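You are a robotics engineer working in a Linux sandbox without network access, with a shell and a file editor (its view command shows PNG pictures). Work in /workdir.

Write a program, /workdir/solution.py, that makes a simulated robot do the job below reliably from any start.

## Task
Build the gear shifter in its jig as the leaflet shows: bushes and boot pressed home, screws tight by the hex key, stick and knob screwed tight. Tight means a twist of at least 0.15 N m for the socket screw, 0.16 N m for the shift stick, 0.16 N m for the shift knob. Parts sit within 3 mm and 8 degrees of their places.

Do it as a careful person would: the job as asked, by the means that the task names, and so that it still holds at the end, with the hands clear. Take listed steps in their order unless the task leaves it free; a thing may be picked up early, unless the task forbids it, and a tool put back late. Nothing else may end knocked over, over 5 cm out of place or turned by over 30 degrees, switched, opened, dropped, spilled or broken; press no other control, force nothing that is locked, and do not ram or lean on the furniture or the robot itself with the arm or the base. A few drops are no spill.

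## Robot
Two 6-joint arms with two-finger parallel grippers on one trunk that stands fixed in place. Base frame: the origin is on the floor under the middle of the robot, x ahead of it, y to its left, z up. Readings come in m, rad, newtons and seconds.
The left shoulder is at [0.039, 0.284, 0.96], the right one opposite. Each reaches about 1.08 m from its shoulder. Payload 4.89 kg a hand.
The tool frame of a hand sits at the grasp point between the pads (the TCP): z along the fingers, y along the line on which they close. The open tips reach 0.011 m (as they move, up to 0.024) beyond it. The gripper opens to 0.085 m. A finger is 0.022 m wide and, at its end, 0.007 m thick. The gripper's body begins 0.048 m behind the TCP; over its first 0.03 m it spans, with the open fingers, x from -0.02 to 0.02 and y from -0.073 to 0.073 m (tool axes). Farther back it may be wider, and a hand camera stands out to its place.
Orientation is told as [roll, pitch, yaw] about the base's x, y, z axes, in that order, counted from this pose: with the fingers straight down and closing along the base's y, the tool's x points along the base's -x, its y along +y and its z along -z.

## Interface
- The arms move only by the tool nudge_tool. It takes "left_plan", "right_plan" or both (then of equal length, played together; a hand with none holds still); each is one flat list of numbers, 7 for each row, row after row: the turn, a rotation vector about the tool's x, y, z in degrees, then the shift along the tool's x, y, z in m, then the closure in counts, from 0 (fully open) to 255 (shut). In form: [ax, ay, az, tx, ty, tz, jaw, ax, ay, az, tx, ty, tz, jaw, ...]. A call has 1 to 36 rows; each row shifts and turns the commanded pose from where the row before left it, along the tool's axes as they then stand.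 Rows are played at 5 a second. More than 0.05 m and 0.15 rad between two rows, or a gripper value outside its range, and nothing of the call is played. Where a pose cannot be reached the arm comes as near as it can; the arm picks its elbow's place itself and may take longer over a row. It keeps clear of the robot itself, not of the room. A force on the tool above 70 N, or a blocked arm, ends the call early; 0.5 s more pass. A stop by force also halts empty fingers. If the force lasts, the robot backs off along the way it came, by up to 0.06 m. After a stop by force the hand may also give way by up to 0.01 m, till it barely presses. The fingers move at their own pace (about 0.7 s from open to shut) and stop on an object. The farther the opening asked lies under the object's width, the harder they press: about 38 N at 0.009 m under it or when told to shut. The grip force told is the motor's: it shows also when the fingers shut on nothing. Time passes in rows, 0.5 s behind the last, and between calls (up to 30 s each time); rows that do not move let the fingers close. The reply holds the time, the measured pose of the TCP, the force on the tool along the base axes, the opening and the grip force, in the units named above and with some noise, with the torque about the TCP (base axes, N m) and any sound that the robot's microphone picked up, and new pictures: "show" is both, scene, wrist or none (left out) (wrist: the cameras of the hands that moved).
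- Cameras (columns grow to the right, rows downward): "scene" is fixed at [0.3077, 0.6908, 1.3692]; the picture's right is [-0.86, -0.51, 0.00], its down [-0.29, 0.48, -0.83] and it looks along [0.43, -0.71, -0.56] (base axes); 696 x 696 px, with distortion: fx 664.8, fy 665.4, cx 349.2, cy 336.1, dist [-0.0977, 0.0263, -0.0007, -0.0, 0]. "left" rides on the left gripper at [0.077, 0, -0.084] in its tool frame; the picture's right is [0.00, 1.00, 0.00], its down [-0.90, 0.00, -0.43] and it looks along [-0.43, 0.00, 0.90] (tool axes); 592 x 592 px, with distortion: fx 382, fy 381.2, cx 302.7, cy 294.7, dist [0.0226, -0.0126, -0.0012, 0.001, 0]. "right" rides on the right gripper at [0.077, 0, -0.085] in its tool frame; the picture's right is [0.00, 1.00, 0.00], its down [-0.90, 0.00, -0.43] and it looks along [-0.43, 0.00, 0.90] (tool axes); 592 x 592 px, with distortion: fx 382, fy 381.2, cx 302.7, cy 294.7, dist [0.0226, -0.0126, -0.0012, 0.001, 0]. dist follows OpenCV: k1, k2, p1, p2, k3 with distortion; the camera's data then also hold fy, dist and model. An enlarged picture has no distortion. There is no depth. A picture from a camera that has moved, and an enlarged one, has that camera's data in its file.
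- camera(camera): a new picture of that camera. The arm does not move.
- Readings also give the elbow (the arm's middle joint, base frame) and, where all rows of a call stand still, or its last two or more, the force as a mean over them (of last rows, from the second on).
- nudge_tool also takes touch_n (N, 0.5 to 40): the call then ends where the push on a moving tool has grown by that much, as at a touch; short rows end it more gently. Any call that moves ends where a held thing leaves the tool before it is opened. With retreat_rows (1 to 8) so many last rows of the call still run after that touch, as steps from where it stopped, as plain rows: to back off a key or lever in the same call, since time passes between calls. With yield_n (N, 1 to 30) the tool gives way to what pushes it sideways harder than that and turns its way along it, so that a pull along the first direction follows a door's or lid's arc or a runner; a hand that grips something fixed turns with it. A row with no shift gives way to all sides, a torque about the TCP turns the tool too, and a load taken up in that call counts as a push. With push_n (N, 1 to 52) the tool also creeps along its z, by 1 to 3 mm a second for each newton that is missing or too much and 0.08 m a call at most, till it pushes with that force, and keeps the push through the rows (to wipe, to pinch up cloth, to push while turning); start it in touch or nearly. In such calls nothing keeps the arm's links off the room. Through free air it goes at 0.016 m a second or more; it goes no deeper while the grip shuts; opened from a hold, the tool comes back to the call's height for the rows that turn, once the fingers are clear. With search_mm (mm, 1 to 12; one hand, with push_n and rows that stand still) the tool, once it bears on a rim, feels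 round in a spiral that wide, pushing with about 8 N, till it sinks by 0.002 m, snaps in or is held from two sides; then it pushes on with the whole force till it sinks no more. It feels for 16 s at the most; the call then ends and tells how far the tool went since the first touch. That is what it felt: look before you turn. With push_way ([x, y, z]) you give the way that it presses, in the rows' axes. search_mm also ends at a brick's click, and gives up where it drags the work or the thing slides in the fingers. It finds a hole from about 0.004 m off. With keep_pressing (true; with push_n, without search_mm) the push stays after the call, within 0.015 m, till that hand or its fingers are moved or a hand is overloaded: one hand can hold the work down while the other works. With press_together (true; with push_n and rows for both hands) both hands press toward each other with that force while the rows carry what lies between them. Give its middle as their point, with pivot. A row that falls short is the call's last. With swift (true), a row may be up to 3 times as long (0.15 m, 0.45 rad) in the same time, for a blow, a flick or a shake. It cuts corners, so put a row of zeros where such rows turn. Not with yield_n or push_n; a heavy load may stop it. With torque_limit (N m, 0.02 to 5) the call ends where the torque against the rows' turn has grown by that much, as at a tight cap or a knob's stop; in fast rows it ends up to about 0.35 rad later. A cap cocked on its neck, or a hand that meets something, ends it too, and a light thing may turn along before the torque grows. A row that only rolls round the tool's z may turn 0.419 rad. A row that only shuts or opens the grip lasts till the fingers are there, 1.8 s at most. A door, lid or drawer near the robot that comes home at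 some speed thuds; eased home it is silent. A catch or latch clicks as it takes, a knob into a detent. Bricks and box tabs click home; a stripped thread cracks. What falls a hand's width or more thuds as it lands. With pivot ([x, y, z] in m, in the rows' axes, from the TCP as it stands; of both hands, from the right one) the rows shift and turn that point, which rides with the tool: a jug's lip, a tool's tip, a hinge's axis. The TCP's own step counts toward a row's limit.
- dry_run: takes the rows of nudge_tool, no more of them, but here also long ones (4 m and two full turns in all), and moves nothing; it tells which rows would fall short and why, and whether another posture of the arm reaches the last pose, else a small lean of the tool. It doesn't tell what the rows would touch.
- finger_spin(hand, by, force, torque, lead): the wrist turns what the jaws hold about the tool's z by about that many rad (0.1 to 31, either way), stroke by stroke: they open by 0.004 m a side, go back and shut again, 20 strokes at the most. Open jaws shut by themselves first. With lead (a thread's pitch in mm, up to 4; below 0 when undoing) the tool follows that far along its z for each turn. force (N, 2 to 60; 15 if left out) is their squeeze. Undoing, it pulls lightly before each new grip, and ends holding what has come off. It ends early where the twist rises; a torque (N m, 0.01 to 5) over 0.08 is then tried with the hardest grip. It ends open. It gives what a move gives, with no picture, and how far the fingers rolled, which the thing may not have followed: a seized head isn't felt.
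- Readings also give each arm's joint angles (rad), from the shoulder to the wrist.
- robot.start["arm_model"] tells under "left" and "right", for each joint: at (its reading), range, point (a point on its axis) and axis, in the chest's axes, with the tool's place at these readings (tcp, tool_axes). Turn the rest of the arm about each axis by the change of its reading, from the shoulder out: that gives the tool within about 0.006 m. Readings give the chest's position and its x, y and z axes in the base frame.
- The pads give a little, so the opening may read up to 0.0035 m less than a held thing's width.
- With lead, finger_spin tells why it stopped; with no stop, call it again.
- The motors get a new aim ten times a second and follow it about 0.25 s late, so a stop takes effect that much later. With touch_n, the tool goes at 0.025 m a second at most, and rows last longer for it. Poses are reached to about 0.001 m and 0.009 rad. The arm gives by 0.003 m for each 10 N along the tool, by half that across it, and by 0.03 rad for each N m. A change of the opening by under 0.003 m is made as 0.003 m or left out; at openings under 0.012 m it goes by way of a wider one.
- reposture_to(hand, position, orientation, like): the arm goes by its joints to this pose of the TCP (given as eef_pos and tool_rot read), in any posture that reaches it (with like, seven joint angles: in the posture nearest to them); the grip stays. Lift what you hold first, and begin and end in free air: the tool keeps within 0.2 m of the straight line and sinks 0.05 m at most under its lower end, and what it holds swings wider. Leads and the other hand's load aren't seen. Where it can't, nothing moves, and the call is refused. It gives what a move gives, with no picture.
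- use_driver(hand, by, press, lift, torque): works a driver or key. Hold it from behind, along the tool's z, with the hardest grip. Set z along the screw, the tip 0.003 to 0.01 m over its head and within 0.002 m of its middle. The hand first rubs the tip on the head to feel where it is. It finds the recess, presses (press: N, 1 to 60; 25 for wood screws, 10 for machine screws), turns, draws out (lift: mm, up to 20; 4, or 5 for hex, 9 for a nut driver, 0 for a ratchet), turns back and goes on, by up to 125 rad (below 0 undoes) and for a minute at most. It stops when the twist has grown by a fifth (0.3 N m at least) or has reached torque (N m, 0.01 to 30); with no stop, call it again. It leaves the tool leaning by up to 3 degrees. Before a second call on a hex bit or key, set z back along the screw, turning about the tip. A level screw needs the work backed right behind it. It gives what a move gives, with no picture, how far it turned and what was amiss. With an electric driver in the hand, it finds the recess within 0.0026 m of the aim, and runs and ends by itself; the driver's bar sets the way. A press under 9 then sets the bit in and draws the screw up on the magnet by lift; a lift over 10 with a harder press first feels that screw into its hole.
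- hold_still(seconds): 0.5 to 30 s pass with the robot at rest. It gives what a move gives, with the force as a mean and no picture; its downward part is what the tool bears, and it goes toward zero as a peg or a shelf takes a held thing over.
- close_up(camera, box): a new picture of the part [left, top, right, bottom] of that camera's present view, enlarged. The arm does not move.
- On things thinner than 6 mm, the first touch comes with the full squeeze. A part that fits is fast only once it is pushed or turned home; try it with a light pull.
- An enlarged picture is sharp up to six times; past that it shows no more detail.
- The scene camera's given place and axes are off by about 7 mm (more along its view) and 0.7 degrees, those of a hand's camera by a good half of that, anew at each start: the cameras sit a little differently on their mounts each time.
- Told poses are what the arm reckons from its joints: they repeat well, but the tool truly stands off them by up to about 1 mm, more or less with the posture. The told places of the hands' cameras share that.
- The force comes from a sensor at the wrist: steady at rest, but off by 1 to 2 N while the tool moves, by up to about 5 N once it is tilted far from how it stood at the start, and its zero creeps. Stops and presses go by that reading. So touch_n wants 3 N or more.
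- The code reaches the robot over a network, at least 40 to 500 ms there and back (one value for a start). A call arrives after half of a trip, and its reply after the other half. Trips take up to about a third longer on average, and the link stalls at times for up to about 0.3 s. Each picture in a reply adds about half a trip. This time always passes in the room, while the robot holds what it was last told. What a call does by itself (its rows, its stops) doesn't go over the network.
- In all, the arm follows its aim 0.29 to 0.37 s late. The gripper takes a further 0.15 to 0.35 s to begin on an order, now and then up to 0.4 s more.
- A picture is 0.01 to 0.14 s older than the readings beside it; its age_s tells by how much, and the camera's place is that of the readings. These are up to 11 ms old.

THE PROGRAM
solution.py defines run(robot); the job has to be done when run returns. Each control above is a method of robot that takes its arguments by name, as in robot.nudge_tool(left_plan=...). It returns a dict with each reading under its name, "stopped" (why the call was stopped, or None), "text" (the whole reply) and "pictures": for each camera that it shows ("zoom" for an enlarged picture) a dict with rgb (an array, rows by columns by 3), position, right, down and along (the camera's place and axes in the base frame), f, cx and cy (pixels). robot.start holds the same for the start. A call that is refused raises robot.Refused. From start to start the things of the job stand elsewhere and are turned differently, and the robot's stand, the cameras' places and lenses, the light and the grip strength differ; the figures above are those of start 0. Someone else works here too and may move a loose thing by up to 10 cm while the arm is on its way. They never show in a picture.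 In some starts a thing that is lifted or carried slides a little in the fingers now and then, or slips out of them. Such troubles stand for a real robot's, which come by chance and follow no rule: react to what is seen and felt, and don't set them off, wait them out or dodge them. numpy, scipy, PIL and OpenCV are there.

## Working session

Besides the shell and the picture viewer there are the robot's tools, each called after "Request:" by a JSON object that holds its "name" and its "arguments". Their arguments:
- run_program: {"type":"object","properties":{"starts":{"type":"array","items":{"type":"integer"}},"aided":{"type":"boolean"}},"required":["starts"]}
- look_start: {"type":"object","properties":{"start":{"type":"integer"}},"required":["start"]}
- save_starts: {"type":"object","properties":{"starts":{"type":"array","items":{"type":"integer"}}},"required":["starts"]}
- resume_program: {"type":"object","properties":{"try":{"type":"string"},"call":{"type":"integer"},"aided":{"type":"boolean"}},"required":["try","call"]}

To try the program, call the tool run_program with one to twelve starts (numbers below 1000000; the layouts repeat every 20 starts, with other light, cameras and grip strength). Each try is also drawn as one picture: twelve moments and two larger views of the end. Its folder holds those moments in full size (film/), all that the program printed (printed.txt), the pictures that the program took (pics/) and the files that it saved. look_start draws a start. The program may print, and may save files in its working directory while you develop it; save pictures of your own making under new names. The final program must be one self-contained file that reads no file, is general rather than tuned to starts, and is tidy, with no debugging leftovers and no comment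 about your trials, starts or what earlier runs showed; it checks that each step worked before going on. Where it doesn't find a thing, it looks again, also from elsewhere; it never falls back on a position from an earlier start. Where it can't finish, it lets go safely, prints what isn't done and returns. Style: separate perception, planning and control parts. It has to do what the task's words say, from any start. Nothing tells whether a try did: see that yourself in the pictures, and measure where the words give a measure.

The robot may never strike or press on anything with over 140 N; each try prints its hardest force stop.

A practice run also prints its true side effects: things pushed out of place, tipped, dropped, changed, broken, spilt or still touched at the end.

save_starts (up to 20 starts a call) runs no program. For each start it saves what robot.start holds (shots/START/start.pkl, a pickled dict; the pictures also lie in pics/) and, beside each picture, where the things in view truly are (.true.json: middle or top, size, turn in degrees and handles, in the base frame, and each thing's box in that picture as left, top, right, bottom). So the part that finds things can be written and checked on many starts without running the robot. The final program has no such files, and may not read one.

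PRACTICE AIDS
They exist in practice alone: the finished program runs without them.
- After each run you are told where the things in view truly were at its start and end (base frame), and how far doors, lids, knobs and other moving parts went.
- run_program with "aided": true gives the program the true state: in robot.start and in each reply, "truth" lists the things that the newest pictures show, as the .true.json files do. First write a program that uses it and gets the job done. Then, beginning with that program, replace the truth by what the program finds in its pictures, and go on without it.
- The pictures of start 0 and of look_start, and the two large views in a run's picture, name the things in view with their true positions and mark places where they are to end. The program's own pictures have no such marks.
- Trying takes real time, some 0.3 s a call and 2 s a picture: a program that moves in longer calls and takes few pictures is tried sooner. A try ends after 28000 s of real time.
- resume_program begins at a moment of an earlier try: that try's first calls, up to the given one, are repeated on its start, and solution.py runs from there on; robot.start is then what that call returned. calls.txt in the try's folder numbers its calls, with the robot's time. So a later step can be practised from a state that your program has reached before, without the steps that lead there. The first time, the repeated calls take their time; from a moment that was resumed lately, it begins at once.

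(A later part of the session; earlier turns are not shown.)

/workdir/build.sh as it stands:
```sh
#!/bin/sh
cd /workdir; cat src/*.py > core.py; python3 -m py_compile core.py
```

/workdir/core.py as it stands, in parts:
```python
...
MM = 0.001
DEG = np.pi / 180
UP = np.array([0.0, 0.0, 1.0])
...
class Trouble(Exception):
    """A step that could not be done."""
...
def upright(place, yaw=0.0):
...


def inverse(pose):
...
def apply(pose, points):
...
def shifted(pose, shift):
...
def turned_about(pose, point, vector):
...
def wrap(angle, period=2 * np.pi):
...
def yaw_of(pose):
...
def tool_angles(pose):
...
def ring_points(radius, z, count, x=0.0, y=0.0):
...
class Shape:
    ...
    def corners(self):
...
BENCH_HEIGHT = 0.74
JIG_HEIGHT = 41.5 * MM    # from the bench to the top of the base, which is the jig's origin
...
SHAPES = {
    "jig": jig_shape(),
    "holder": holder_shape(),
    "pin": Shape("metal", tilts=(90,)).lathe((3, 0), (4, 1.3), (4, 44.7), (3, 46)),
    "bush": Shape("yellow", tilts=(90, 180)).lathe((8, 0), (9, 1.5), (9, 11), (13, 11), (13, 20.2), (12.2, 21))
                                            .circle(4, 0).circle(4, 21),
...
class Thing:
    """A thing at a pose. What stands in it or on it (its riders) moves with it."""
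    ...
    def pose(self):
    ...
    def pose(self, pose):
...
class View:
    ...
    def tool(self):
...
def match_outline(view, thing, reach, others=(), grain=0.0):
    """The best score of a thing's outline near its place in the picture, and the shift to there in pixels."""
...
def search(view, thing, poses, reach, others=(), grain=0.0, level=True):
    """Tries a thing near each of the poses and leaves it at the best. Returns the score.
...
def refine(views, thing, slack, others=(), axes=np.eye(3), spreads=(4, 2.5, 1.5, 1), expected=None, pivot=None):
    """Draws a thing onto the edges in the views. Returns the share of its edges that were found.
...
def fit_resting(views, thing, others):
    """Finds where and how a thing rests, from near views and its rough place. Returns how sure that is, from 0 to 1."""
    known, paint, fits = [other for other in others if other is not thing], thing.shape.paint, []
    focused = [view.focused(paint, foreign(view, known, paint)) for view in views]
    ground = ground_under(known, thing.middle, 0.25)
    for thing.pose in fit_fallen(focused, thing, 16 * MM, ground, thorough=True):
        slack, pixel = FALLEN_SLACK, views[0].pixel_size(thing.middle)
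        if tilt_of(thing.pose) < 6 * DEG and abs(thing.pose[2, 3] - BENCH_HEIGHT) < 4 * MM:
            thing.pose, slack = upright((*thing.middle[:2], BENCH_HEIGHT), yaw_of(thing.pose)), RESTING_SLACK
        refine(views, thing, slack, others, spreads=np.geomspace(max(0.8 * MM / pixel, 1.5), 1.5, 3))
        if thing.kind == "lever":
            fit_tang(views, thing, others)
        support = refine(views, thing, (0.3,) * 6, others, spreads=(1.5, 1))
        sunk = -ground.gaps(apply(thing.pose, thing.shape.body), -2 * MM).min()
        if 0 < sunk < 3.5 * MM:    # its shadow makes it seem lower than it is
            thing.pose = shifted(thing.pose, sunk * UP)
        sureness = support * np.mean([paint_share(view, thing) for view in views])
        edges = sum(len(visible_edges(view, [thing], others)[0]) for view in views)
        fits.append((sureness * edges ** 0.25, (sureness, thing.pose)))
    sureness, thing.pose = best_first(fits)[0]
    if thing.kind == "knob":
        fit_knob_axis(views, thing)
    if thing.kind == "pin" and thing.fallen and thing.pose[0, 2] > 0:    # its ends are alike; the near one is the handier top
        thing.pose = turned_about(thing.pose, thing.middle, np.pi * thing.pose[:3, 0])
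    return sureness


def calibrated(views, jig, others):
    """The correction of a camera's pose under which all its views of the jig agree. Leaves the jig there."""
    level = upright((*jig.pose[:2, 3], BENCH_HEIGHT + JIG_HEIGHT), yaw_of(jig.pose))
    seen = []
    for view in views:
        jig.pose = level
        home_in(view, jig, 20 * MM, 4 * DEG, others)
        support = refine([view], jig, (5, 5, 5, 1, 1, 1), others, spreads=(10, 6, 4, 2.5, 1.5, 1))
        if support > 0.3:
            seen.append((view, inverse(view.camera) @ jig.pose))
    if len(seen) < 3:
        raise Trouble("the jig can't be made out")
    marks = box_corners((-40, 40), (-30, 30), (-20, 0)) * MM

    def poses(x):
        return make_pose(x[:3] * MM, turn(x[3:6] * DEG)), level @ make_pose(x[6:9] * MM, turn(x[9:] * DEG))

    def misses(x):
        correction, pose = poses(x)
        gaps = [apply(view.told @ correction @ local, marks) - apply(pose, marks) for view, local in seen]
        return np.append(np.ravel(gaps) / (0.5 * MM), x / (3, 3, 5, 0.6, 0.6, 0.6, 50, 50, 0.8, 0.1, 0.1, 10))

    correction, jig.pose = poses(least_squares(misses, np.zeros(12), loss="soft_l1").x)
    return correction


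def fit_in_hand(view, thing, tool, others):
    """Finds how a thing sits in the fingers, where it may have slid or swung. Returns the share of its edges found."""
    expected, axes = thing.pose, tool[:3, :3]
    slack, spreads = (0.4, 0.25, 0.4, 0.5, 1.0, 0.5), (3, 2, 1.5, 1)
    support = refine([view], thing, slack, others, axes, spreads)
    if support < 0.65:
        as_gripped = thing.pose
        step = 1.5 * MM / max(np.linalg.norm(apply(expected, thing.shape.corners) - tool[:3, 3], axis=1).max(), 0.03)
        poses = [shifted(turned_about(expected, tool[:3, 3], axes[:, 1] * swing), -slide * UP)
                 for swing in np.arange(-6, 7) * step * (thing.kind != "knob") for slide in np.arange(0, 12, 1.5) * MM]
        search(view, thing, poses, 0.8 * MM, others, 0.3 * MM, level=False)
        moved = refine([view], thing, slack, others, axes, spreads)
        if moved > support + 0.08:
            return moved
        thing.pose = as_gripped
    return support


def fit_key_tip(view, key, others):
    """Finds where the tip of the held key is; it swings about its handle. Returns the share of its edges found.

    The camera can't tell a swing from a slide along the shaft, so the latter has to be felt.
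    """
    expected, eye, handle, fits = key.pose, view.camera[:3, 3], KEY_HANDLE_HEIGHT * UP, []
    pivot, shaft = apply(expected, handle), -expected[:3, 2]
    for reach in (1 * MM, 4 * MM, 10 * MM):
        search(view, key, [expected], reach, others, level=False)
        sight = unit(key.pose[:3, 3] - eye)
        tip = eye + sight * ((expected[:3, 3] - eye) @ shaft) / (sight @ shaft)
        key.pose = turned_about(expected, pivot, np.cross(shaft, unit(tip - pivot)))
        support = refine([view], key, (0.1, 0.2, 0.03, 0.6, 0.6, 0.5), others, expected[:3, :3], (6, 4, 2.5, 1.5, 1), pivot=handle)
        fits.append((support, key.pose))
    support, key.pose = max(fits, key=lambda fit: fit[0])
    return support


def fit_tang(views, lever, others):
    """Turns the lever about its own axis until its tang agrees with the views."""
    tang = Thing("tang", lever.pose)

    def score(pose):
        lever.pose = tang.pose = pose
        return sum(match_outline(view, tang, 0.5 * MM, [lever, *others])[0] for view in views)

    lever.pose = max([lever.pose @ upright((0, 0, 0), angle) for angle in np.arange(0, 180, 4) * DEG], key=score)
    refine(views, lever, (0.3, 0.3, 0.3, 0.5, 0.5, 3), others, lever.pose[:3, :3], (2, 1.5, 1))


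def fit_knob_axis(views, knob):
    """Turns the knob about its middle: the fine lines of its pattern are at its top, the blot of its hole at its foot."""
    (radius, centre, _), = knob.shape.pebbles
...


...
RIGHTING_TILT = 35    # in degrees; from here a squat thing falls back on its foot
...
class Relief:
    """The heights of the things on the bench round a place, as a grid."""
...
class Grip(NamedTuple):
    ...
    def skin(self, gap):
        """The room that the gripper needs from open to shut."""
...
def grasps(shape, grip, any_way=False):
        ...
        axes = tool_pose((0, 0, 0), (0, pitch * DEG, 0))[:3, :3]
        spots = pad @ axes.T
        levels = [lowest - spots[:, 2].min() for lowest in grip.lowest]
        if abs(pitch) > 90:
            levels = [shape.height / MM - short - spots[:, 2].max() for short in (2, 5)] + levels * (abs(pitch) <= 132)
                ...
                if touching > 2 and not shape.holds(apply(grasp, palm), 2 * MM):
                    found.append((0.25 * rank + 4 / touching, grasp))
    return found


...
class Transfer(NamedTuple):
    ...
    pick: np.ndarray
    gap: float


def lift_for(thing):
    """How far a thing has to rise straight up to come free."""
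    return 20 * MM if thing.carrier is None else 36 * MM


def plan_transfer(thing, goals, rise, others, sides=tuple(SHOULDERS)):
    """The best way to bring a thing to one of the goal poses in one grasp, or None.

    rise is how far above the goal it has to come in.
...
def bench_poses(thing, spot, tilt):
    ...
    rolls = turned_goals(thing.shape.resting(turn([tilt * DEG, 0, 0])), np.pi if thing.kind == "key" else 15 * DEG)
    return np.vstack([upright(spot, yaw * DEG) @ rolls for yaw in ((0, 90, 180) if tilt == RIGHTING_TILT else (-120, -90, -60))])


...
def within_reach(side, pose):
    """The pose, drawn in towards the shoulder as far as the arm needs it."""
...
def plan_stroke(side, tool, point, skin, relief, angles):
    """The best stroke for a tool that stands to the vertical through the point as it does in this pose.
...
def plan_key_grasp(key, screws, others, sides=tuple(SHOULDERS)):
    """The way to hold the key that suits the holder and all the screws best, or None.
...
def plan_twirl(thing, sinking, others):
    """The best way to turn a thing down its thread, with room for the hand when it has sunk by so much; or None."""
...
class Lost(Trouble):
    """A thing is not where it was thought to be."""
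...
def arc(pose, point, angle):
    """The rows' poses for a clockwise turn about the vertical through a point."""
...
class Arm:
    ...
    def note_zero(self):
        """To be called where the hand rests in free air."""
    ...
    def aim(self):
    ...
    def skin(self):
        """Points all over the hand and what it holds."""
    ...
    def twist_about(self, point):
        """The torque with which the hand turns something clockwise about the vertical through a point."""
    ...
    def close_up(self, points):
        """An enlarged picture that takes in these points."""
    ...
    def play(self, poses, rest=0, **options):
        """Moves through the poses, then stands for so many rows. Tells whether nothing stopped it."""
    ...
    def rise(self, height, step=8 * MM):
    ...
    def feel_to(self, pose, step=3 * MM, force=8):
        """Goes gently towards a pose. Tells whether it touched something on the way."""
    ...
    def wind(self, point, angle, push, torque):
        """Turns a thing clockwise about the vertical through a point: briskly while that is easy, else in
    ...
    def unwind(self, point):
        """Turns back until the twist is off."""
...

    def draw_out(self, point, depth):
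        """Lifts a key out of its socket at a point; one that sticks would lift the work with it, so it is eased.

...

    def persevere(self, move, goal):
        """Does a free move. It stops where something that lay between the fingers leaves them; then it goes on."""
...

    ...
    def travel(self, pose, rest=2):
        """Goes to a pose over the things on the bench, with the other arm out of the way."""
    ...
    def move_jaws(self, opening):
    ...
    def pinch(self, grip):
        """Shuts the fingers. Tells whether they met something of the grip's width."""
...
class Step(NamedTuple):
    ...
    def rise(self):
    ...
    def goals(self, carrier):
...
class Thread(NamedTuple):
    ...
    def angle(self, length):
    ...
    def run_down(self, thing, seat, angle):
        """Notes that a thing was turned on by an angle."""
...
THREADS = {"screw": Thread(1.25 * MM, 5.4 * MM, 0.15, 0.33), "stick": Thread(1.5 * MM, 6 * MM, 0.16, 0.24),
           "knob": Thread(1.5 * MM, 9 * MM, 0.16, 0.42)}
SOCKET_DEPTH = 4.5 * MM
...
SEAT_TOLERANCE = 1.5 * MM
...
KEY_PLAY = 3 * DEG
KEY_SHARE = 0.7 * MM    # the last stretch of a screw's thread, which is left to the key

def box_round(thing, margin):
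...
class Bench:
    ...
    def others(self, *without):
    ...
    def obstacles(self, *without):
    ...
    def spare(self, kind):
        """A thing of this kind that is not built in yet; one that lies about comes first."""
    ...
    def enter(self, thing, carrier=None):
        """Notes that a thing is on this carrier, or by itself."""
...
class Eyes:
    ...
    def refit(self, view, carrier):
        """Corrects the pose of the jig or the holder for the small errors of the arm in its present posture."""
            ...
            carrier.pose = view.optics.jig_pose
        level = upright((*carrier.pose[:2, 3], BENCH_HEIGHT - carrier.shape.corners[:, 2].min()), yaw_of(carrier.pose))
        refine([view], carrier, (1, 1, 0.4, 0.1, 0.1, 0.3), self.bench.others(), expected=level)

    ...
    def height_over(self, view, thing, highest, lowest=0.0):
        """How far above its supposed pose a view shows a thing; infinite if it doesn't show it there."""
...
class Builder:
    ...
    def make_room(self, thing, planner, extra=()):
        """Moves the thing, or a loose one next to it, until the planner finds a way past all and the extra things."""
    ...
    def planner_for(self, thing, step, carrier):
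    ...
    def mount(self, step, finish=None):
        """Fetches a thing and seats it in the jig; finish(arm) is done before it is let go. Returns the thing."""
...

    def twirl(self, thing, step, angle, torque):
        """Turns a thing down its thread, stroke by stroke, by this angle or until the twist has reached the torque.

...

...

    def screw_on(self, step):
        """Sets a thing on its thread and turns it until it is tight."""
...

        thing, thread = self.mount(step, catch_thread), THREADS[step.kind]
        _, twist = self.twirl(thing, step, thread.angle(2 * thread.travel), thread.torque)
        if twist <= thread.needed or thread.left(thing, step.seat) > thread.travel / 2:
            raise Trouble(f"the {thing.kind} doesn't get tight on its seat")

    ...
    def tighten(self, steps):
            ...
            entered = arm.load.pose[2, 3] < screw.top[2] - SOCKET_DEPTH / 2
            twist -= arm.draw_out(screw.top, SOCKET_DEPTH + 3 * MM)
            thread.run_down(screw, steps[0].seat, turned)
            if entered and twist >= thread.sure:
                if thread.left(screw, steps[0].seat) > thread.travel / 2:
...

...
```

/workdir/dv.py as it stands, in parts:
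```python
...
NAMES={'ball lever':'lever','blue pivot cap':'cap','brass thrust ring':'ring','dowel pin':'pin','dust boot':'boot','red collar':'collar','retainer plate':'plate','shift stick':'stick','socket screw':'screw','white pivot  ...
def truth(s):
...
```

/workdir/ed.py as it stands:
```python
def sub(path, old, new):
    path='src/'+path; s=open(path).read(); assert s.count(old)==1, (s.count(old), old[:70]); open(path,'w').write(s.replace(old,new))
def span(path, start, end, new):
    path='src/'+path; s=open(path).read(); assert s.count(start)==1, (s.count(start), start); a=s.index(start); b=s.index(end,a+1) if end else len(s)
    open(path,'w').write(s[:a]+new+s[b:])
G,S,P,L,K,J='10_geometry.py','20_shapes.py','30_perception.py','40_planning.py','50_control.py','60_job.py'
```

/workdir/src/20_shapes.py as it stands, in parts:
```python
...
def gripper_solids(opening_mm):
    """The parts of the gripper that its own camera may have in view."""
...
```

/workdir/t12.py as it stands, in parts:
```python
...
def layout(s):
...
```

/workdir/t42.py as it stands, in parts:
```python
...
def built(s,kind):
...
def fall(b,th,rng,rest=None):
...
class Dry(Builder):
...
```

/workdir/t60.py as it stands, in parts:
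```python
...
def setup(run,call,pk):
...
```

View /tmp/m.png

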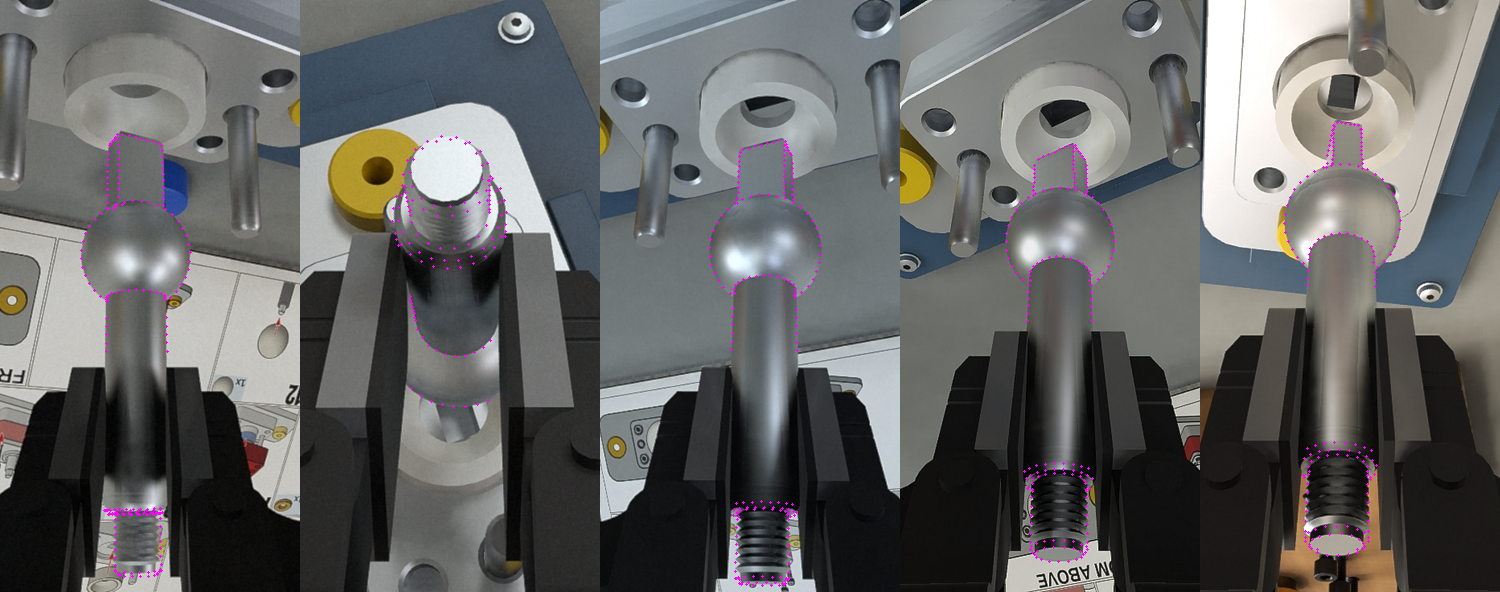

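```bash
cd /workdir && cp -r src src_bak_ctx10 && cat > e11.py <<'EOF'
from ed import *
# --- lever roll in the hand, slides both ways
span(P,'def fit_tang(views','def fit_knob_axis','''def fit_tang(views, lever, others, widest=88):
    """Turns the lever about its own axis, by so many degrees at most, until its tang agrees with the views."""
    tang = Thing("tang", lever.pose)

    def score(pose):
        lever.pose = tang.pose = pose
        return sum(match_outline(view, tang, 0.5 * MM, [lever, *others])[0] for view in views)

    given = lever.pose
    best = max([given @ upright((0, 0, 0), angle * DEG) for angle in range(-widest, widest + 1, 4)], key=score)
    lever.pose = best if score(best) > 1.15 * score(given) + 0.01 else given


''')
sub(P,'''            fit_tang(views, thing, others)
''','''            fit_tang(views, thing, others)
            refine(views, thing, (0.3, 0.3, 0.3, 0.5, 0.5, 5), others, thing.pose[:3, :3], (3, 2, 1.5, 1))
''')
span(P,'def fit_in_hand(','def fit_key_tip','''def fit_in_hand(view, thing, tool, others):
    """Finds how a thing sits in the fingers, where it may have slid, swung or rolled."""
    expected, axes = thing.pose, tool[:3, :3]
    slack, spreads = (0.4, 0.25, 0.4, 0.5, 1.0, 0.5), (3, 2, 1.5, 1)
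    support = refine([view], thing, slack, others, axes, spreads)
    if support < 0.65:
        as_gripped = thing.pose
        radius = np.linalg.norm(apply(expected, thing.shape.corners) - tool[:3, 3], axis=1).max()
        swings = np.arange(-6, 7) * 1.5 * MM / max(radius, 0.03) if thing.kind != "knob" else [0.0]
        poses = [shifted(turned_about(expected, tool[:3, 3], axes[:, 1] * swing), slide * UP)
                 for swing in swings for slide in np.arange(-10.5, 7, 1.5) * MM]
        search(view, thing, poses, 0.8 * MM, others, 0.3 * MM, level=False)
        if refine([view], thing, slack, others, axes, spreads) < support + 0.08:
            thing.pose = as_gripped
    if thing.kind == "lever":
        fit_tang([view], thing, others, 32)


''')
# --- grasps from which the camera sees a long thing's foot
sub(L,'''        spots = pad @ axes.T
''','''        spots = pad @ axes.T
        blind = 6 * max(axes[2, 0] - 0.35, 0) * (shape.height > 40 * MM)    # the camera would look along a long thing
''')
sub(L,"found.append((0.25 * rank + 4 / touching, grasp))","found.append((0.25 * rank + 4 / touching + blind, grasp))")
sub(L,'''    return np.vstack([upright(spot, yaw * DEG) @ rolls for yaw in ((0, 90, 180) if tilt == RIGHTING_TILT else (-120, -90, -60))])''',
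'''    yaws = (0, 90, 180) if tilt == RIGHTING_TILT else (-140, -120, -60, -40)
    return np.vstack([upright(spot, yaw * DEG) @ rolls for yaw in yaws])''')
# --- drawing the key out
span(K,'    def draw_out(self','    def persevere(','''    def rock(self, point):
        """Rocks what the hand holds round a point under a light pull, then takes the pull off."""
        lifted, twists = shifted(self.pose, 1.5 * MM * UP), 3 * DEG * np.sin(np.linspace(0, 4 * np.pi, 16))
        leans = ring_points(1.2 * DEG, 0, 16) + np.outer(twists, UP)
        self.play([turned_about(lifted, point, lean) for lean in leans] + [lifted], rest=1)
        self.play([self.pose], rest=2)

    def draw_out(self, point, depth):
        """Lifts a key out of its socket at a point; one that sticks would lift the work with it, so it is eased."""
        clear = self.pose[2, 3] + depth
        for pull in np.linspace(5, 8, 6):
            self.unwind(point)
            if not self.feel_to(shifted(self.aim, (clear - self.aim[2, 3]) * UP), 1.2 * MM, pull + max(self.force[2], 0)):
                return
            self.rock(point)
        raise Trouble("the key sticks in a screw")

    def false_twist(self, point):
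        """The twist that is still read when the hand has come free; the last readings were off by as much."""
        twist = self.twist_about(point)
        self.note_zero()
        return twist

''')
sub(J,'''            twist -= arm.draw_out(screw.top, SOCKET_DEPTH + 3 * MM)
''','''            arm.draw_out(screw.top, SOCKET_DEPTH + 3 * MM)
            twist -= arm.false_twist(screw.top)
''')
# --- turning by hand
span(J,'    def twirl(self','    def screw_on(','''    def reach_for(self, thing, sinking):
        """Brings open fingers round a thing that is to sink by so much on its thread.

        Returns the arm, the plan, and the tool's pose in the thing's axes.
        """
        plan, jig = plan_twirl(thing, sinking, self.bench.obstacles(thing)), self.bench.jig
        if plan is None:
            raise Trouble(f"the {thing.kind} is out of the fingers' reach")
        arm, grasp = self.arms[plan.side], inverse(thing.pose) @ plan.stroke.start
        arm.asked = plan.opening
        arm.travel(within_reach(arm.side, shifted(plan.stroke.start, 55 * MM * UP)))
        self.eyes.refit(arm.close_up(box_round(thing, 40 * MM)), jig)
        jig.pose = levelled(jig)
        arm.travel(within_reach(arm.side, shifted(thing.pose @ grasp, plan.clearance(thing) * UP)), rest=0)
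        return arm, plan, grasp

    def twirl(self, thing, step, angle, torque):
        """Turns a thing down its thread, stroke by stroke, by this angle or until the twist has reached the torque.

        Returns the arm and the twists of the strokes.
        """
        thread, twists = THREADS[thing.kind], []
        sinking = min(thread.left(thing, step.seat), angle / thread.angle(1.0))
        arm, plan, grasp = self.reach_for(thing, sinking)
        deepest = shifted(thing.pose @ grasp, -max(sinking - thread.pitch / 2, 0) * UP)

        def stance():
            """A screw's head is short, so there the fingers go as deep as they have room for from the first."""
            return deepest if thing.kind == "screw" else thing.pose @ grasp

        arm.feel_to(stance(), 4 * MM)
        while arm.pinch(plan.grip):
            turned, twist = arm.wind(thing.middle, min(plan.stroke.angle, angle), 3, torque)
            arm.move_jaws(plan.opening)
            twists.append(twist - arm.false_twist(thing.middle))
            thread.run_down(thing, step.seat, turned)
            angle -= max(turned, 20 * DEG)
            if twists[-1] >= torque or sum(twist > thread.needed for twist in twists) == 3 or angle < 20 * DEG:
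                break
            arm.play(arc(turned_about(stance(), thing.middle, -UP * turned), thing.middle, -turned))
        else:
            arm.move_jaws(plan.opening)
        arm.rise(plan.clearance(thing))
        if not twists:
            raise Lost(thing, "can't be gripped on its thread")
        return arm, twists

    def run_in(self, step):
        """Puts a screw in and runs it down by hand, short of its seat; what the fingers leave, the key does."""
        screw, thread = self.mount(step), THREADS["screw"]
        for _ in range(3):
            left = thread.left(screw, step.seat)
            if left < thread.travel / 2:
                break
            arm, _ = self.twirl(screw, step, thread.angle(left - KEY_SHARE), FINGER_TWIST)
            view = arm.close_up(box_round(screw, 30 * MM))
            self.eyes.refit(view, self.bench.jig)
            height = self.eyes.height_over(view, screw, thread.travel - thread.left(screw, step.seat) + 1 * MM)
            if SEAT_TOLERANCE + 1 * MM < height < np.inf:
                screw.pose = shifted(screw.pose, height * UP)

''')
sub(J,'''        _, twist = self.twirl(thing, step, thread.angle(2 * thread.travel), thread.torque)
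        if twist <= thread.needed or''','''        _, twists = self.twirl(thing, step, thread.angle(2 * thread.travel), thread.torque)
        if max(twists) <= thread.needed or''')
sub(J,'''KEY_SHARE = 0.7 * MM ''','''FINGER_TWIST = 0.12     # at this twist the fingers leave a screw to the key
KEY_SHARE = 0.7 * MM ''')
sub(J,'''        level = upright((*carrier.pose[:2, 3], BENCH_HEIGHT - carrier.shape.corners[:, 2].min()), yaw_of(carrier.pose))
        refine([view], carrier, (1, 1, 0.4, 0.1, 0.1, 0.3), self.bench.others(), expected=level)''',
'''        refine([view], carrier, (1, 1, 0.4, 0.1, 0.1, 0.3), self.bench.others(), expected=levelled(carrier))''')
sub(P,'''    level = upright((*jig.pose[:2, 3], BENCH_HEIGHT + JIG_HEIGHT), yaw_of(jig.pose))
    seen = []
''','''    level, seen = levelled(jig), []
''')
sub(P,'def calibrated(','''def levelled(thing):
    """A thing's pose, set flat on the bench; a picture tells heights less well than that."""
    return upright((*thing.pose[:2, 3], BENCH_HEIGHT - thing.shape.corners[:, 2].min()), yaw_of(thing.pose))


def calibrated(''')
sub(L,'''    gap: float
    stroke: Stroke
''','''    gap: float
    stroke: Stroke

    @property
    def opening(self):
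        return (self.grip.width + 2 * self.gap) * MM

    def clearance(self, thing):
        """How far the fingers have to rise to be well above the thing."""
        return thing.shape.height - min(self.grip.lowest) * MM + 18 * MM
''')
EOF
python e11.py && ./build.sh && python smoke.py | tail -30; python -c "
import core as C; print(C.SHAPES['jig'].corners[:,2].min(), C.JIG_HEIGHT)"; grep -n "JIG_HEIGHT" src/*.py; cat t12.py
```

```text
undefined self top
unknown attrs {'SPACING', '_replace'}
long lines [(241, 135), (935, 131), (964, 133), (1636, 131), (1638, 131), (2198, 135), (2202, 136), (2291, 134), (2714, 140)]
-0.042 0.0415
src/20_shapes.py:209:JIG_HEIGHT = 41.5 * MM    # from the bench to the top of the base, which is the jig's origin
src/30_perception.py:489:    leeway = 0.8 * MM + LEVER_PLAY * max(thing.middle[2] - BENCH_HEIGHT - 2 * JIG_HEIGHT, 0)
# offline planner check on all layouts
from dv import *
import sys
def layout(s):
    fn=f'/tmp/layout{s}.pkl'
    if not os.path.exists(fn):
        T=truth(s); st=pickle.load(open(f'shots/{s}/start.pkl','rb'))
        views=[View(st['pictures'][c],Optics()) for c in('left','right')]
        L=detect_leaflet(views); out=[('leaflet',L.pose)] if L else []
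        sv=[View(st['pictures']['scene'],Optics())]
        f=sorted(detect(views,'jig',[])+detect(sv,'jig',[]),key=lambda x:-x[0]); out.append(('jig',f[0][1].pose))
        a=np.array(T['ring'][0]['centre']); b=np.array(T['stick'][0]['centre'])
        d=b-a; yaw=np.arctan2(d[1],d[0])-np.arctan2(108,-85)
        P=upright((0,0,0),yaw); P[:3,3]=a-apply(P,np.array([12.5,-48,0])*MM); P[2,3]=BENCH_HEIGHT+0.034
        out.append(('holder',P))
        for k in LOOSE_KINDS:
            t=T[k][0]; c=np.array(t['centre'])
            if t.get('tilt',0)>30:
                R=turn(UP*np.radians(t.get('yaw',t.get('turn',0))))@turn([0,np.radians(t['tilt']),0]); out.append((k,make_pose(c-R@SHAPES[k].middle,R))); print(t)
            else: out.append((k,upright((c[0],c[1],BENCH_HEIGHT),np.radians(t.get('yaw',t.get('turn',0))))))
        pickle.dump(out,open(fn,'wb'))
    b=Bench()
    for k,p in pickle.load(open(fn,'rb')):
        t=new_thing(k,p); b.enter(t)
        if k in('jig','holder'): setattr(b,k,t)
    return b
if __name__=='__main__':
  for s in map(int,sys.argv[1:]):
    b=layout(s); out=[]; t0=time.time()
    for st in STEPS:
        if st.kind=='boot':
            key=b.spare('key'); p=plan_key_grasp(key,[t for t in b.jig.riders if t.kind=='screw'],b.obstacles(key))
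            out.append('KEY '+(('%s%.1f %s'%(p.side[0],p.cost,np.degrees(tool_angles(inverse(key.pose)@p.pick)).round()[1:])) if p else 'NONE'))
        th=b.spare(st.kind); goal=b.jig.pose@st.seat
        p=plan_transfer(th,st.goals(b.jig),st.rise,b.obstacles(th))
        if not p or p.cost>3.6: out.append(st.kind[:3]+' '+(('%s%.1f w%d'%(p.side[0],p.cost,p.grip.width)) if p else 'NONE'))
        if not p:
            b0=layout(s); t0_=b0.spare(st.kind); r=plan_relay(t0_,b0.obstacles(t0_)); out.append('[early relay %s]'%(r is not None))
        th.pose=goal; b.enter(th,b.jig)
        if st.kind in('stick','knob'):
            q=plan_twirl(th,GRIPS[st.kind][0],b.obstacles(th)); out.append('(%s)'%(('%s%d'%(q[0][0],q[1].angle/DEG)) if q else 'NONE'))
        if st.kind in('bush','ring','boot'):
            q=[plan_press(sd,th.top,0 if st.kind=='bush' else 17*MM,b.obstacles(th)) for sd in SHOULDERS]; out.append(st.kind[:2]+'(%d)'%sum(x is not None for x in q))
    print(s,'%.0fs'%(time.time()-t0),b.jig.pose[:2,3].round(2),' '.join(out),flush=True)
```

```bash
cd /workdir && grep -n "def jig_shape" -A16 src/20_shapes.py; python - <<'EOF'
from dv import *
for s in (0,3,7):
    T=truth(s)
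    print(s,[(k,v[0]['centre'],v[0].get('size')) for k,v in T.items() if k not in NAMES.values()])
EOF
tail -5 runs/023_start57/printed.txt; sed -n 484,500p src/30_perception.py
```

```text
221:def jig_shape():
222-    shape = Shape("steel blue", 180).slab(122, 66, -42, -34, 8, foot=False)
223-    shape.solids += [Solid(box_corners((-55, 55), (-50, 50), (-34, -26))),
224-                     Solid(box_corners((-96, 96), (-22, 22), (-34, -26)))]
225-    shape.slab(85, 40, -34, -22, 14, chamfer=1, foot=False).slab(42, 28, -22, 0, 7, chamfer=0.8, foot=False)
226-    shape.six_holes(0, 4.1).hole(18.2, 0).rectangle(6.35, 3.85, -5, 0.5, sunk=5)
227-    for x, y in BUSH_PLACES:
228-        shape.hole(9.1, -22, x, y)
229-    for x, y, z in box_corners((-110, 110), (-54, 54), (-28.5,)):
230-        shape.circle(2, z, x, y)
231-    return shape
232-
233-
234-def lever_shape():
235-    return tang_shape().pebble(13, 30).lathe((7, 41), (7, 88.2), (6.3, 89), (4.8, 89), (4.8, 100.2), (4.05, 101))
236-
237-
0 []
3 []
7 []


def fit_height(view, thing, lowest, highest, others):
    """How far above its supposed pose the view shows a thing, and how well it matches there."""
    seat, heights, scores = thing.pose, np.arange(round(lowest / MM), highest / MM) * MM, []
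    leeway = 0.8 * MM + LEVER_PLAY * max(thing.middle[2] - BENCH_HEIGHT - 2 * JIG_HEIGHT, 0)
    for height in heights:
        thing.pose = shifted(seat, height * UP)
        scores.append(match_outline(view, thing, leeway, others)[0] + 0.06 * (height == 0))
    thing.pose = seat
    return heights[np.argmax(scores)], max(scores)


def overlaps(thing, others):
    """Whether a thing would fill room that another one takes."""
    middles = apply(thing.pose, [solid.middle for solid in thing.shape.solids])
    return any(other.shape.holds(apply(inverse(other.pose), middles), -1 * MM) for other in others)
```

```bash
cd /workdir && grep -h "TRUTH" runs/022_start*/log.txt | grep -i "collar\|plate\|cup" | awk '{$1="";print}' | grep -o "'name': '[^']*'\|'centre': \[[^]]*\]\|^ [a-z]* " | paste - - | awk '$NF+0>780' | sort | uniq -c | sort -rn | head; grep -h "TRUTH" runs/022_start*/log.txt | head -2; grep -h -A1 "RESULT collar\|RESULT plate\|RESULT cup" runs/022_start*/log.txt | head -12 | cut -c1-200
```

```text
    TRUTH collar {'centre': [755.0, -93.0, 756.0], 'size': [84.0, 56.0, 31.0], 'yaw': -38.0, 'tilt': 0, 'foot_top_z': [0.7, 0.8]}
    TRUTH cap {'centre': [711.0, 119.0, 747.0], 'size': [36.0, 36.0, 15.0], 'yaw': -41.0, 'tilt': 0, 'foot_top_z': [0.7, 0.8]}
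RESULT cup drop OK 88s
TASK lever
--
RESULT collar drop OK 125s
TASK plate
--
RESULT plate FAILED 112s
  #276 t768.5 R 7r j0  -> [ 758.1 -117.8 1160.9] [0.  2.2 0.3] F[-0.9 -0.3 -0.6] T[ 0.05 -0.17 -0.01] o85.1 g0 
--
RESULT cup drop OK 86s
TASK lever
--
```

```bash
cd /workdir && cat > e12.py <<'EOF'
from ed import *
sub(S,"JIG_HEIGHT = 41.5 * MM ","JIG_HEIGHT = 42 * MM ")
EOF
python e12.py && ./build.sh && cat > t62.py <<'EOF'
"""fit_in_hand on all hover pictures of a batch: how far does it move the logged result?"""
from t60 import *
for run in sys.argv[1:]:
    L=open(f'runs/{run}/log.txt').read().split('\n'); out=[]; opening=0; n=0; saved='s01'
    for i,l in enumerate(L):
        if m:=re.search(r' o([\d.]+) g(\d+)',l): opening=float(m[1])*MM; g=int(m[2])
        if m:=re.match(r'== saved (s\d+)',l): saved=m[1]
        if (m:=re.match(r'\s+#(\d+) close_up',l)) and g>5 and (k:=re.match(r'\s+fit (\w+) ([\d.]+) \((.*)\|(.*)\) moved',L[i+1])) and k[1]!='key':
            fits=[k]+([k2] if (k2:=re.match(r'\s+fit (%s) ([\d.]+) \((.*)\|(.*)\) moved'%k[1],L[i+2])) else [])
            best=fits[1] if len(fits)>1 and float(fits[1][2])>float(k[2])+.08 else k
            v,job=setup(run,int(m[1]),saved); v.fingers=gripper_solids(round(opening/MM))
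            p=pose(*map(float,(best[3]+best[4]).split())); t=Thing(k[1],p)
            jig=Thing('jig',v.optics.jig_pose); others=[jig]+[Thing(r.kind,jig.pose@r.local) for r in job.bench.jig.riders]
            fit_in_hand(v,t,v.tool,others); d=(t.pose-p)[:3,3]/MM; n+=1; dy=wrap(yaw_of(t.pose)-yaw_of(p))/DEG
            if np.linalg.norm(d)>0.9 or abs(dy)>2: out.append('%s#%s %s %s %.0f'%(k[1],m[1],k[2],d.round(1),dy))
    print(run,n,out,flush=True)
EOF
(python t62.py 023_start4{0,3,5,7,8,9} > /tmp/a.txt &  python t62.py 023_start5{1,3,6,7,9} > /tmp/b.txt; wait); cat /tmp/a.txt /tmp/b.txt
```

```text
023_start40 17 []
023_start43 17 []
023_start45 12 []
023_start47 17 ['lever#127 0.67 [ 0.4  0.3 -0.8] 0']
023_start48 14 ['lever#125 0.64 [ 0.3  0.4 -0.9] 0']
023_start49 12 []
023_start51 17 ['lever#124 0.58 [ 0.6 -0.1 -0.7] 0']
023_start53 21 ['lever#143 0.42 [-0.4 -4.1  0.6] 0', 'lever#162 0.40 [-0.4 -6.9  1. ] -0', 'lever#181 0.35 [ 0.  -3.4  5.9] -0']
023_start56 17 []
023_start57 17 []
023_start59 17 []
```

```bash
cd /workdir && cat t42.py
```

```text
# offline Monte Carlo of recovery planning for fallen things
from t12 import *
import collections
def built(s,kind):
    b=layout(s)
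    for st in STEPS:
        if st.kind==kind or (kind=='key' and st.kind=='boot'): break
        th=b.spare(st.kind); th.pose=b.jig.pose@st.seat; b.enter(th,b.jig)
    if kind=='key': return b,KEY_RETURN,b.holder
    return b,st,b.jig
def surface(shape):
    pts=[]
    for so in shape.solids:
        c=so.corners; w=np.random.default_rng(0).dirichlet(np.ones(2),300); i=np.random.default_rng(1).integers(0,len(c),(300,2))
        pts+= [c,(c[i]*w[...,None]).sum(1)]
    return np.vstack(pts)
def fall(b,th,rng,rest=None):
    o=th.middle; b.enter(th); rel=Relief(b.obstacles(th),(0.8,0),0.6,1.25*MM); pts=surface(th.shape)
    while True:
        R=th.shape.rests[rest if rest is not None else rng.integers(1,len(th.shape.rests))] if len(th.shape.rests)>1 else th.shape.rests[0]
        spin=rng.uniform(0,2*np.pi) if th.kind not in('key','collar') else 0
        p=o+(b.jig.pose[:3,3]-o)*rng.uniform(0,1)+rng.normal(0,0.04,3)
        if not 0.66<p[0]<1.04: continue
        P=upright((p[0],p[1],0),rng.uniform(0,2*np.pi))@R@upright((0,0,0),spin)
        if th.kind=='lever': P=upright((p[0],p[1],0),rng.uniform(0,2*np.pi))@R@upright((0,0,0),rng.integers(0,4)*np.pi/2)
        g=rel.gaps(apply(P,pts),rel.cell); z=-g.min(); P=shifted(P,z*UP); q=apply(P,pts)
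        low=q[q[:,2]<q[:,2].min()+0.6*MM]
        if (np.abs(rel.gaps(low,rel.cell))<1.5*MM).mean()>0.9: break
    rolled=False
    if th.kind in('pin','screw','stick','lever') and rng.random()<0.5:
        way=unit(np.cross(P[:3,2],UP))*rng.choice([-1,1])
        for k in range(60):
            Q=shifted(P,way*MM); q=apply(Q,pts); low=q[q[:,2]<q[:,2].min()+0.6*MM]
            if rel.gaps(q,rel.cell).min()<-0.5*MM or not 0.66<Q[0,3]<1.04: rolled=True; break
            if (np.abs(rel.gaps(low,rel.cell))<1.5*MM).mean()<0.9: break
            P=Q
    th.pose=P; return rolled
class Dry(Builder):
    def __init__(s,b): s.bench=b; s.log=[]
    def relay(s,thing,goals):
        p=plan_transfer(thing,goals,RELAY_RISE,s.bench.obstacles(thing)); hold=inverse(p.pick)@thing.pose
        c=Relief(s.bench.obstacles(thing),goals[0][:3,3]).costs(p.side,goals@inverse(hold),p.grip.skin(3.5),RELAY_RISE)
        thing.pose=goals[c.argmin()]; s.log.append('%s>%.0f'%(thing.kind[:2],tilt_of(thing.pose)/DEG))
    def shove(s,thing):
        p=plan_shove(thing,s.bench.obstacles(thing))
        if not p: raise Trouble('x')
        thing.pose=shifted(thing.pose,p.way-10*MM*unit(p.way)); rel=Relief(s.bench.obstacles(thing),thing.middle)
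        g=np.percentile(rel.gaps(apply(thing.pose,surface(thing.shape)),rel.cell),3)
        if g>4*MM: thing.pose=shifted(thing.pose,-rel.gaps(apply(thing.pose,surface(thing.shape)),rel.cell).min()*UP)
        s.log.append('shove')
if __name__=='__main__':
    n=int(sys.argv[1])
    for kind in sys.argv[2:]:
        kind,_,rest=kind.partition(':'); rng=np.random.default_rng(5); res=collections.Counter(); t0=time.time(); fails=[]
        for i in range(n):
            s=int(rng.integers(0,20)); b,st,car=built(s,kind); th=b.spare(kind); rolled=fall(b,th,rng,int(rest) if rest else None); P=th.pose
            if kind=='pin' and P[0,2]>0: th.pose=turned_about(P,th.middle,np.pi*P[:3,0])
            job=Dry(b)
            try: job.make_room(th,job.planner_for(th,st,car)); r='ok '+' '.join(job.log)
            except Trouble: r='FAIL '+' '.join(job.log); fails.append('L%d %s z%.0f yaw%.0f %s'%(s,(apply(P,th.shape.middle)[:2]*1000).round(),apply(P,th.shape.corners)[:,2].min()*1000,np.degrees(np.arctan2(P[1,2],P[0,2])),'wall'*rolled))
            res[r]+=1
        print(kind,rest,'%.1fs each'%((time.time()-t0)/n),dict(res)); print('   ',' | '.join(fails[:8]),flush=True)
```

```bash
cd /workdir && cat > t63.py <<'EOF'
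# lying lever: which grasp results at the goal?
from t42 import *
rng=np.random.default_rng(int(sys.argv[1])); kind=sys.argv[3]; res=collections.Counter()
for i in range(int(sys.argv[2])):
    s=int(rng.integers(0,20)); b,st,car=built(s,kind); th=b.spare(kind); fall(b,th,rng,1)
    if kind=='lever': th.pose=th.pose@upright((0,0,0),rng.uniform(0,np.pi))
    if kind=='pin' and th.pose[0,2]>0: th.pose=turned_about(th.pose,th.middle,np.pi*th.pose[:3,0])
    job=Dry(b); pl=job.planner_for(th,st,car)
    try:
        job.make_room(th,pl); p=pl(b.obstacles(th),tuple(SHOULDERS)); g=inverse(th.pose)@p.pick
        res['%s %s'%('ABOVE' if g[2,0]>.4 else 'below',len(job.log))]+=1
    except Trouble: res['FAIL']+=1
print(kind,dict(res))
EOF
(timeout 500 python t63.py 1 24 lever > /tmp/a.txt & (timeout 250 python t63.py 2 10 pin;  timeout 250 python t63.py 2 10 screw) > /tmp/b.txt; wait); cat /tmp/a.txt /tmp/b.txt
```

```text
lever {'below 1': 7, 'below 2': 1, 'below 0': 13, 'FAIL': 3}
pin {'below 0': 6, 'FAIL': 1, 'below 1': 3}
screw {'below 1': 4, 'ABOVE 0': 2, 'FAIL': 1, 'below 0': 3}
```

```bash
cd /workdir && cat build.sh && mkdir -p /tmp/old && cat src_bak_ctx10/*.py > /tmp/old/core.py && cp t63.py t42.py t12.py dv.py /tmp/old/ && sed -i "s/except Trouble: res\['FAIL'\]+=1/except Trouble as e: res['FAIL']+=1; print('L%d'%s,(P0[:3,3]*1000).round(),'yaw %.0f'%np.degrees(np.arctan2(P0[1,2],P0[0,2])),job.log,e)/; s/    job=Dry(b); pl=/    P0=th.pose; job=Dry(b); pl=/" t63.py && cp t63.py /tmp/old/ && (timeout 500 python t63.py 1 24 lever > /tmp/a.txt & timeout 500 python /tmp/old/t63.py 1 24 lever > /tmp/b.txt; wait); echo new; cat /tmp/a.txt; echo old; cat /tmp/b.txt
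```

```text
#!/bin/sh
cd /workdir; cat src/*.py > core.py; python3 -m py_compile core.py
new
L10 [1023.   20.  756.] yaw -97 ['shove', 'shove', 'shove', 'shove', 'shove', 'shove'] the lever can't be laid so that it can be taken
L5 [989. -48. 756.] yaw -50 ['shove'] x
L3 [925.  92. 798.] yaw -83 ['shove', 'shove', 'shove', 'shove', 'shove', 'shove'] the lever can't be laid so that it can be taken
lever {'below 1': 7, 'below 2': 1, 'below 0': 13, 'FAIL': 3}
old
L10 [1023.   20.  756.] yaw -97 ['shove', 'shove', 'shove', 'shove', 'shove', 'shove'] the lever can't be laid so that it can be taken
L5 [989. -48. 756.] yaw -50 ['shove'] x
L3 [925.  92. 798.] yaw -83 ['shove', 'shove', 'shove', 'shove', 'shove', 'shove'] the lever can't be laid so that it can be taken
lever {'ABOVE 1': 4, 'below 1': 3, 'below 3': 1, 'below 0': 10, 'ABOVE 0': 3, 'FAIL': 3}
```

```bash
cd /workdir && awk 'length>125 {print FILENAME":"FNR": "$0}' src/*.py
```

```text
src/20_shapes.py:145:         points = np.vstack([np.linspace(low, high, int(np.abs(high - low).max() / (7 * MM)) + 2).reshape(-1, 3) for low, high in ends])
src/30_perception.py:385:     if thing.kind == "pin" and thing.fallen and thing.pose[0, 2] > 0:    # its ends are alike; the near one is the handier top
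src/30_perception.py:450:         support = refine([view], key, (0.1, 0.2, 0.03, 0.6, 0.6, 0.5), others, expected[:3, :3], (6, 4, 2.5, 1.5, 1), pivot=handle)
src/30_perception.py:479:         fine, coarse = (cv2.morphologyEx(grey, cv2.MORPH_CLOSE, np.ones((int(size / pixel) | 1,) * 2)) for size in (3 * MM, 14 * MM))
src/40_planning.py:159:     """Ways to hold a thing, as (cost, the tool's pose in the thing's axes). The fingers close along its y axis or by its ends."""
src/40_planning.py:162:         return [(abs(x) / 8 + 3 / beyond, make_pose(np.array([x, tip - beyond, grip.width / 2]) * MM, turn([90 * DEG, 0, 0])))
src/40_planning.py:335:     poses = np.array([pose] + [shifted(pose, way) for radius in (4, 8, 12, 16, 20) for way in ring_points(radius * MM, 0, 16)])
src/40_planning.py:393:     angles, costs = zip(*((skew + 180 * half, abs(skew) / 8 + half * half_turn_cost) for half in (0, 1) for skew in KEY_SKEWS))
src/40_planning.py:409:             strokes = [plan_stroke(side, upright(head) @ grasp, head, grip.skin(0), at_screws, KEY_STROKES) for head in heads]
src/40_planning.py:491:                 there, pushed = relief.costs(side, make_pose(length * way) @ starts, skin, 30 * MM), body + (length - 5 * MM) * way
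src/40_planning.py:493:                 if np.isinf(costs.min()) or relief.gaps(pushed, -2 * MM).min() < min(relief.gaps(body, -2 * MM).min(), 0) - 2 * MM:
src/50_control.py:266:             return self.play(plan_route(self.side, self.pose, goal, self.skin(), self.bench.obstacles(self.load), step), rest)
src/60_job.py:235:             finds = detect(views, kind, known)[:1] + detect_fallen(views, [foreign(view, known, paint) for view in views], kind, known)
src/60_job.py:239:             if len(tried) < 4 and fits[-1][0] < SURE_SUPPORT and all(np.linalg.norm(thing.middle - place) > 20 * MM for place in tried):
src/60_job.py:328:         view = arm.close_up(np.vstack([target.top + box_corners((-15, 15), (-15, 15), (-12, 0)) * MM, apply(key.pose, 30 * MM * UP)]))
src/60_job.py:733:             turned, twist = arm.wind(screw.top, stroke.angle + KEY_PLAY, KEY_PUSH, thread.torque) if depth > -1.2 * MM else (0, 0)
src/60_job.py:751:         yaw = yaw_of(goals[(skews + (costs if np.isfinite(costs.min()) else 100 * posture(arm.side, arm.holding(goals)).stretch)).argmin()])
```

```bash
cd /workdir && cat > t64.py <<'EOF'
from t12 import *
for s in map(int,sys.argv[1:]):
    b=layout(s); out=[]
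    for st in STEPS:
        if st.kind=='boot':
            key=b.spare('key'); sc=[t for t in b.jig.riders if t.kind=='screw']; p=plan_key_grasp(key,sc,b.obstacles(key))
            if p:
                g=inverse(key.pose)@p.pick
                ss=[plan_stroke(p.side,upright(t.top)@g,t.top,KEY_GRIP.skin(0),Relief(b.obstacles(key),t.top),KEY_STROKES) for t in sc]
                out.append('KEY %s p%.0f %s'%(p.side[0],np.degrees(tool_angles(g))[1],','.join('%.0f'%(x.angle/DEG) for x in ss)))
            else: out.append('KEY NONE')
        th=b.spare(st.kind); goal=b.jig.pose@st.seat
        p=plan_transfer(th,st.goals(b.jig),st.rise,b.obstacles(th))
        if not p: out.append(st.kind+' NONE')
        th.pose=goal; b.enter(th,b.jig)
        if st.kind in THREADS:
            sink=THREADS[st.kind].travel-KEY_SHARE*(st.kind=='screw'); q=plan_twirl(th,sink,b.obstacles(th))
            if q:
                g=inverse(th.pose)@q.stroke.start; low=apply(g,q.grip.skin(0))[:,2].min()/MM
                out.append('%s:%s%d/p%.0f/%.0f'%(st.kind[:2],q.side[0],round(q.stroke.angle/DEG),np.degrees(tool_angles(g))[1],low))
            else: out.append(st.kind+' twirl NONE')
            th.pose=shifted(th.pose,-sink*UP)
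    print(s,b.jig.pose[:2,3].round(2),' '.join(out),flush=True)
EOF
(python t64.py 1 2 4 6 10 3 > /tmp/a.txt & python t64.py 12 14 15 18 13 > /tmp/b.txt; wait); cat /tmp/a.txt /tmp/b.txt
```

```text
1 [0.82 0.02] sc:l90/p-18/46 sc:l150/p-12/49 sc:r90/p-12/47 sc:r90/p-6/49 KEY r p-24 120,120,120,180 st:l180/p0/40 kn:l150/p-12/8
2 [ 0.83 -0.04] sc:l90/p-18/46 sc:r90/p6/49 sc:r150/p-18/49 sc:r90/p-6/49 KEY r p-12 180,180,120,180 st:r180/p0/40 kn:r180/p-6/8
4 [0.87 0.03] sc:l90/p-18/46 sc:l60/p-18/47 sc:l90/p-12/49 sc:r90/p-12/47 KEY r p-30 120,120,60,120 st:l150/p-24/40 kn:l120/p-24/8
6 [0.89 0.01] sc:r120/p-18/46 sc:l90/p-12/46 sc:r90/p-12/47 sc:l90/p-42/46 KEY r p-36 120,120,120,60 boot NONE st:l120/p-30/40 kn:l120/p-36/8
10 [ 0.89 -0.04] sc:l90/p-24/46 sc:r90/p-42/46 sc:r60/p-18/47 sc:r90/p-12/47 KEY r p-24 120,120,60,120 st:r120/p-30/40 kn:r120/p-30/8
3 [0.91 0.  ] sc:r60/p-42/46 sc:l90/p-24/46 sc:r90/p-30/47 sc:l60/p-42/46 KEY r p-30 60,60,120,60 st:l90/p-30/40 kn:l90/p-30/8
12 [0.88 0.01] sc:r90/p-48/46 sc:l90/p-18/46 sc:r90/p-12/47 sc:l90/p-48/46 KEY r p-36 120,120,120,60 st:l120/p-30/40 kn:l120/p-36/8
14 [0.82 0.11] sc:l90/p-18/46 sc:l90/p6/49 sc:l150/p-12/49 sc:l150/p12/49 KEY r p-36 120,120,60,120 st:l180/p0/40 kn:l180/p-6/8
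15 [0.84 0.03] sc:l90/p-18/47 sc:l90/p-12/46 sc:r90/p-6/49 sc:l90/p6/49 KEY r p-30 120,120,120,120 st:l180/p0/40 kn:l150/p-18/8
18 [0.9 0. ] sc:r90/p-18/47 sc:l90/p-18/46 sc:r90/p-24/47 sc:l90/p-18/47 KEY r p-42 120,120,120,60 st:l120/p-36/40 kn:l90/p-30/8
13 [0.82 0.02] sc:l90/p-18/46 sc:l90/p-12/46 sc:l90/p6/49 sc:r90/p-6/49 KEY r p-24 120,120,120,180 st:l180/p0/40 kn:l180/p0/8
```

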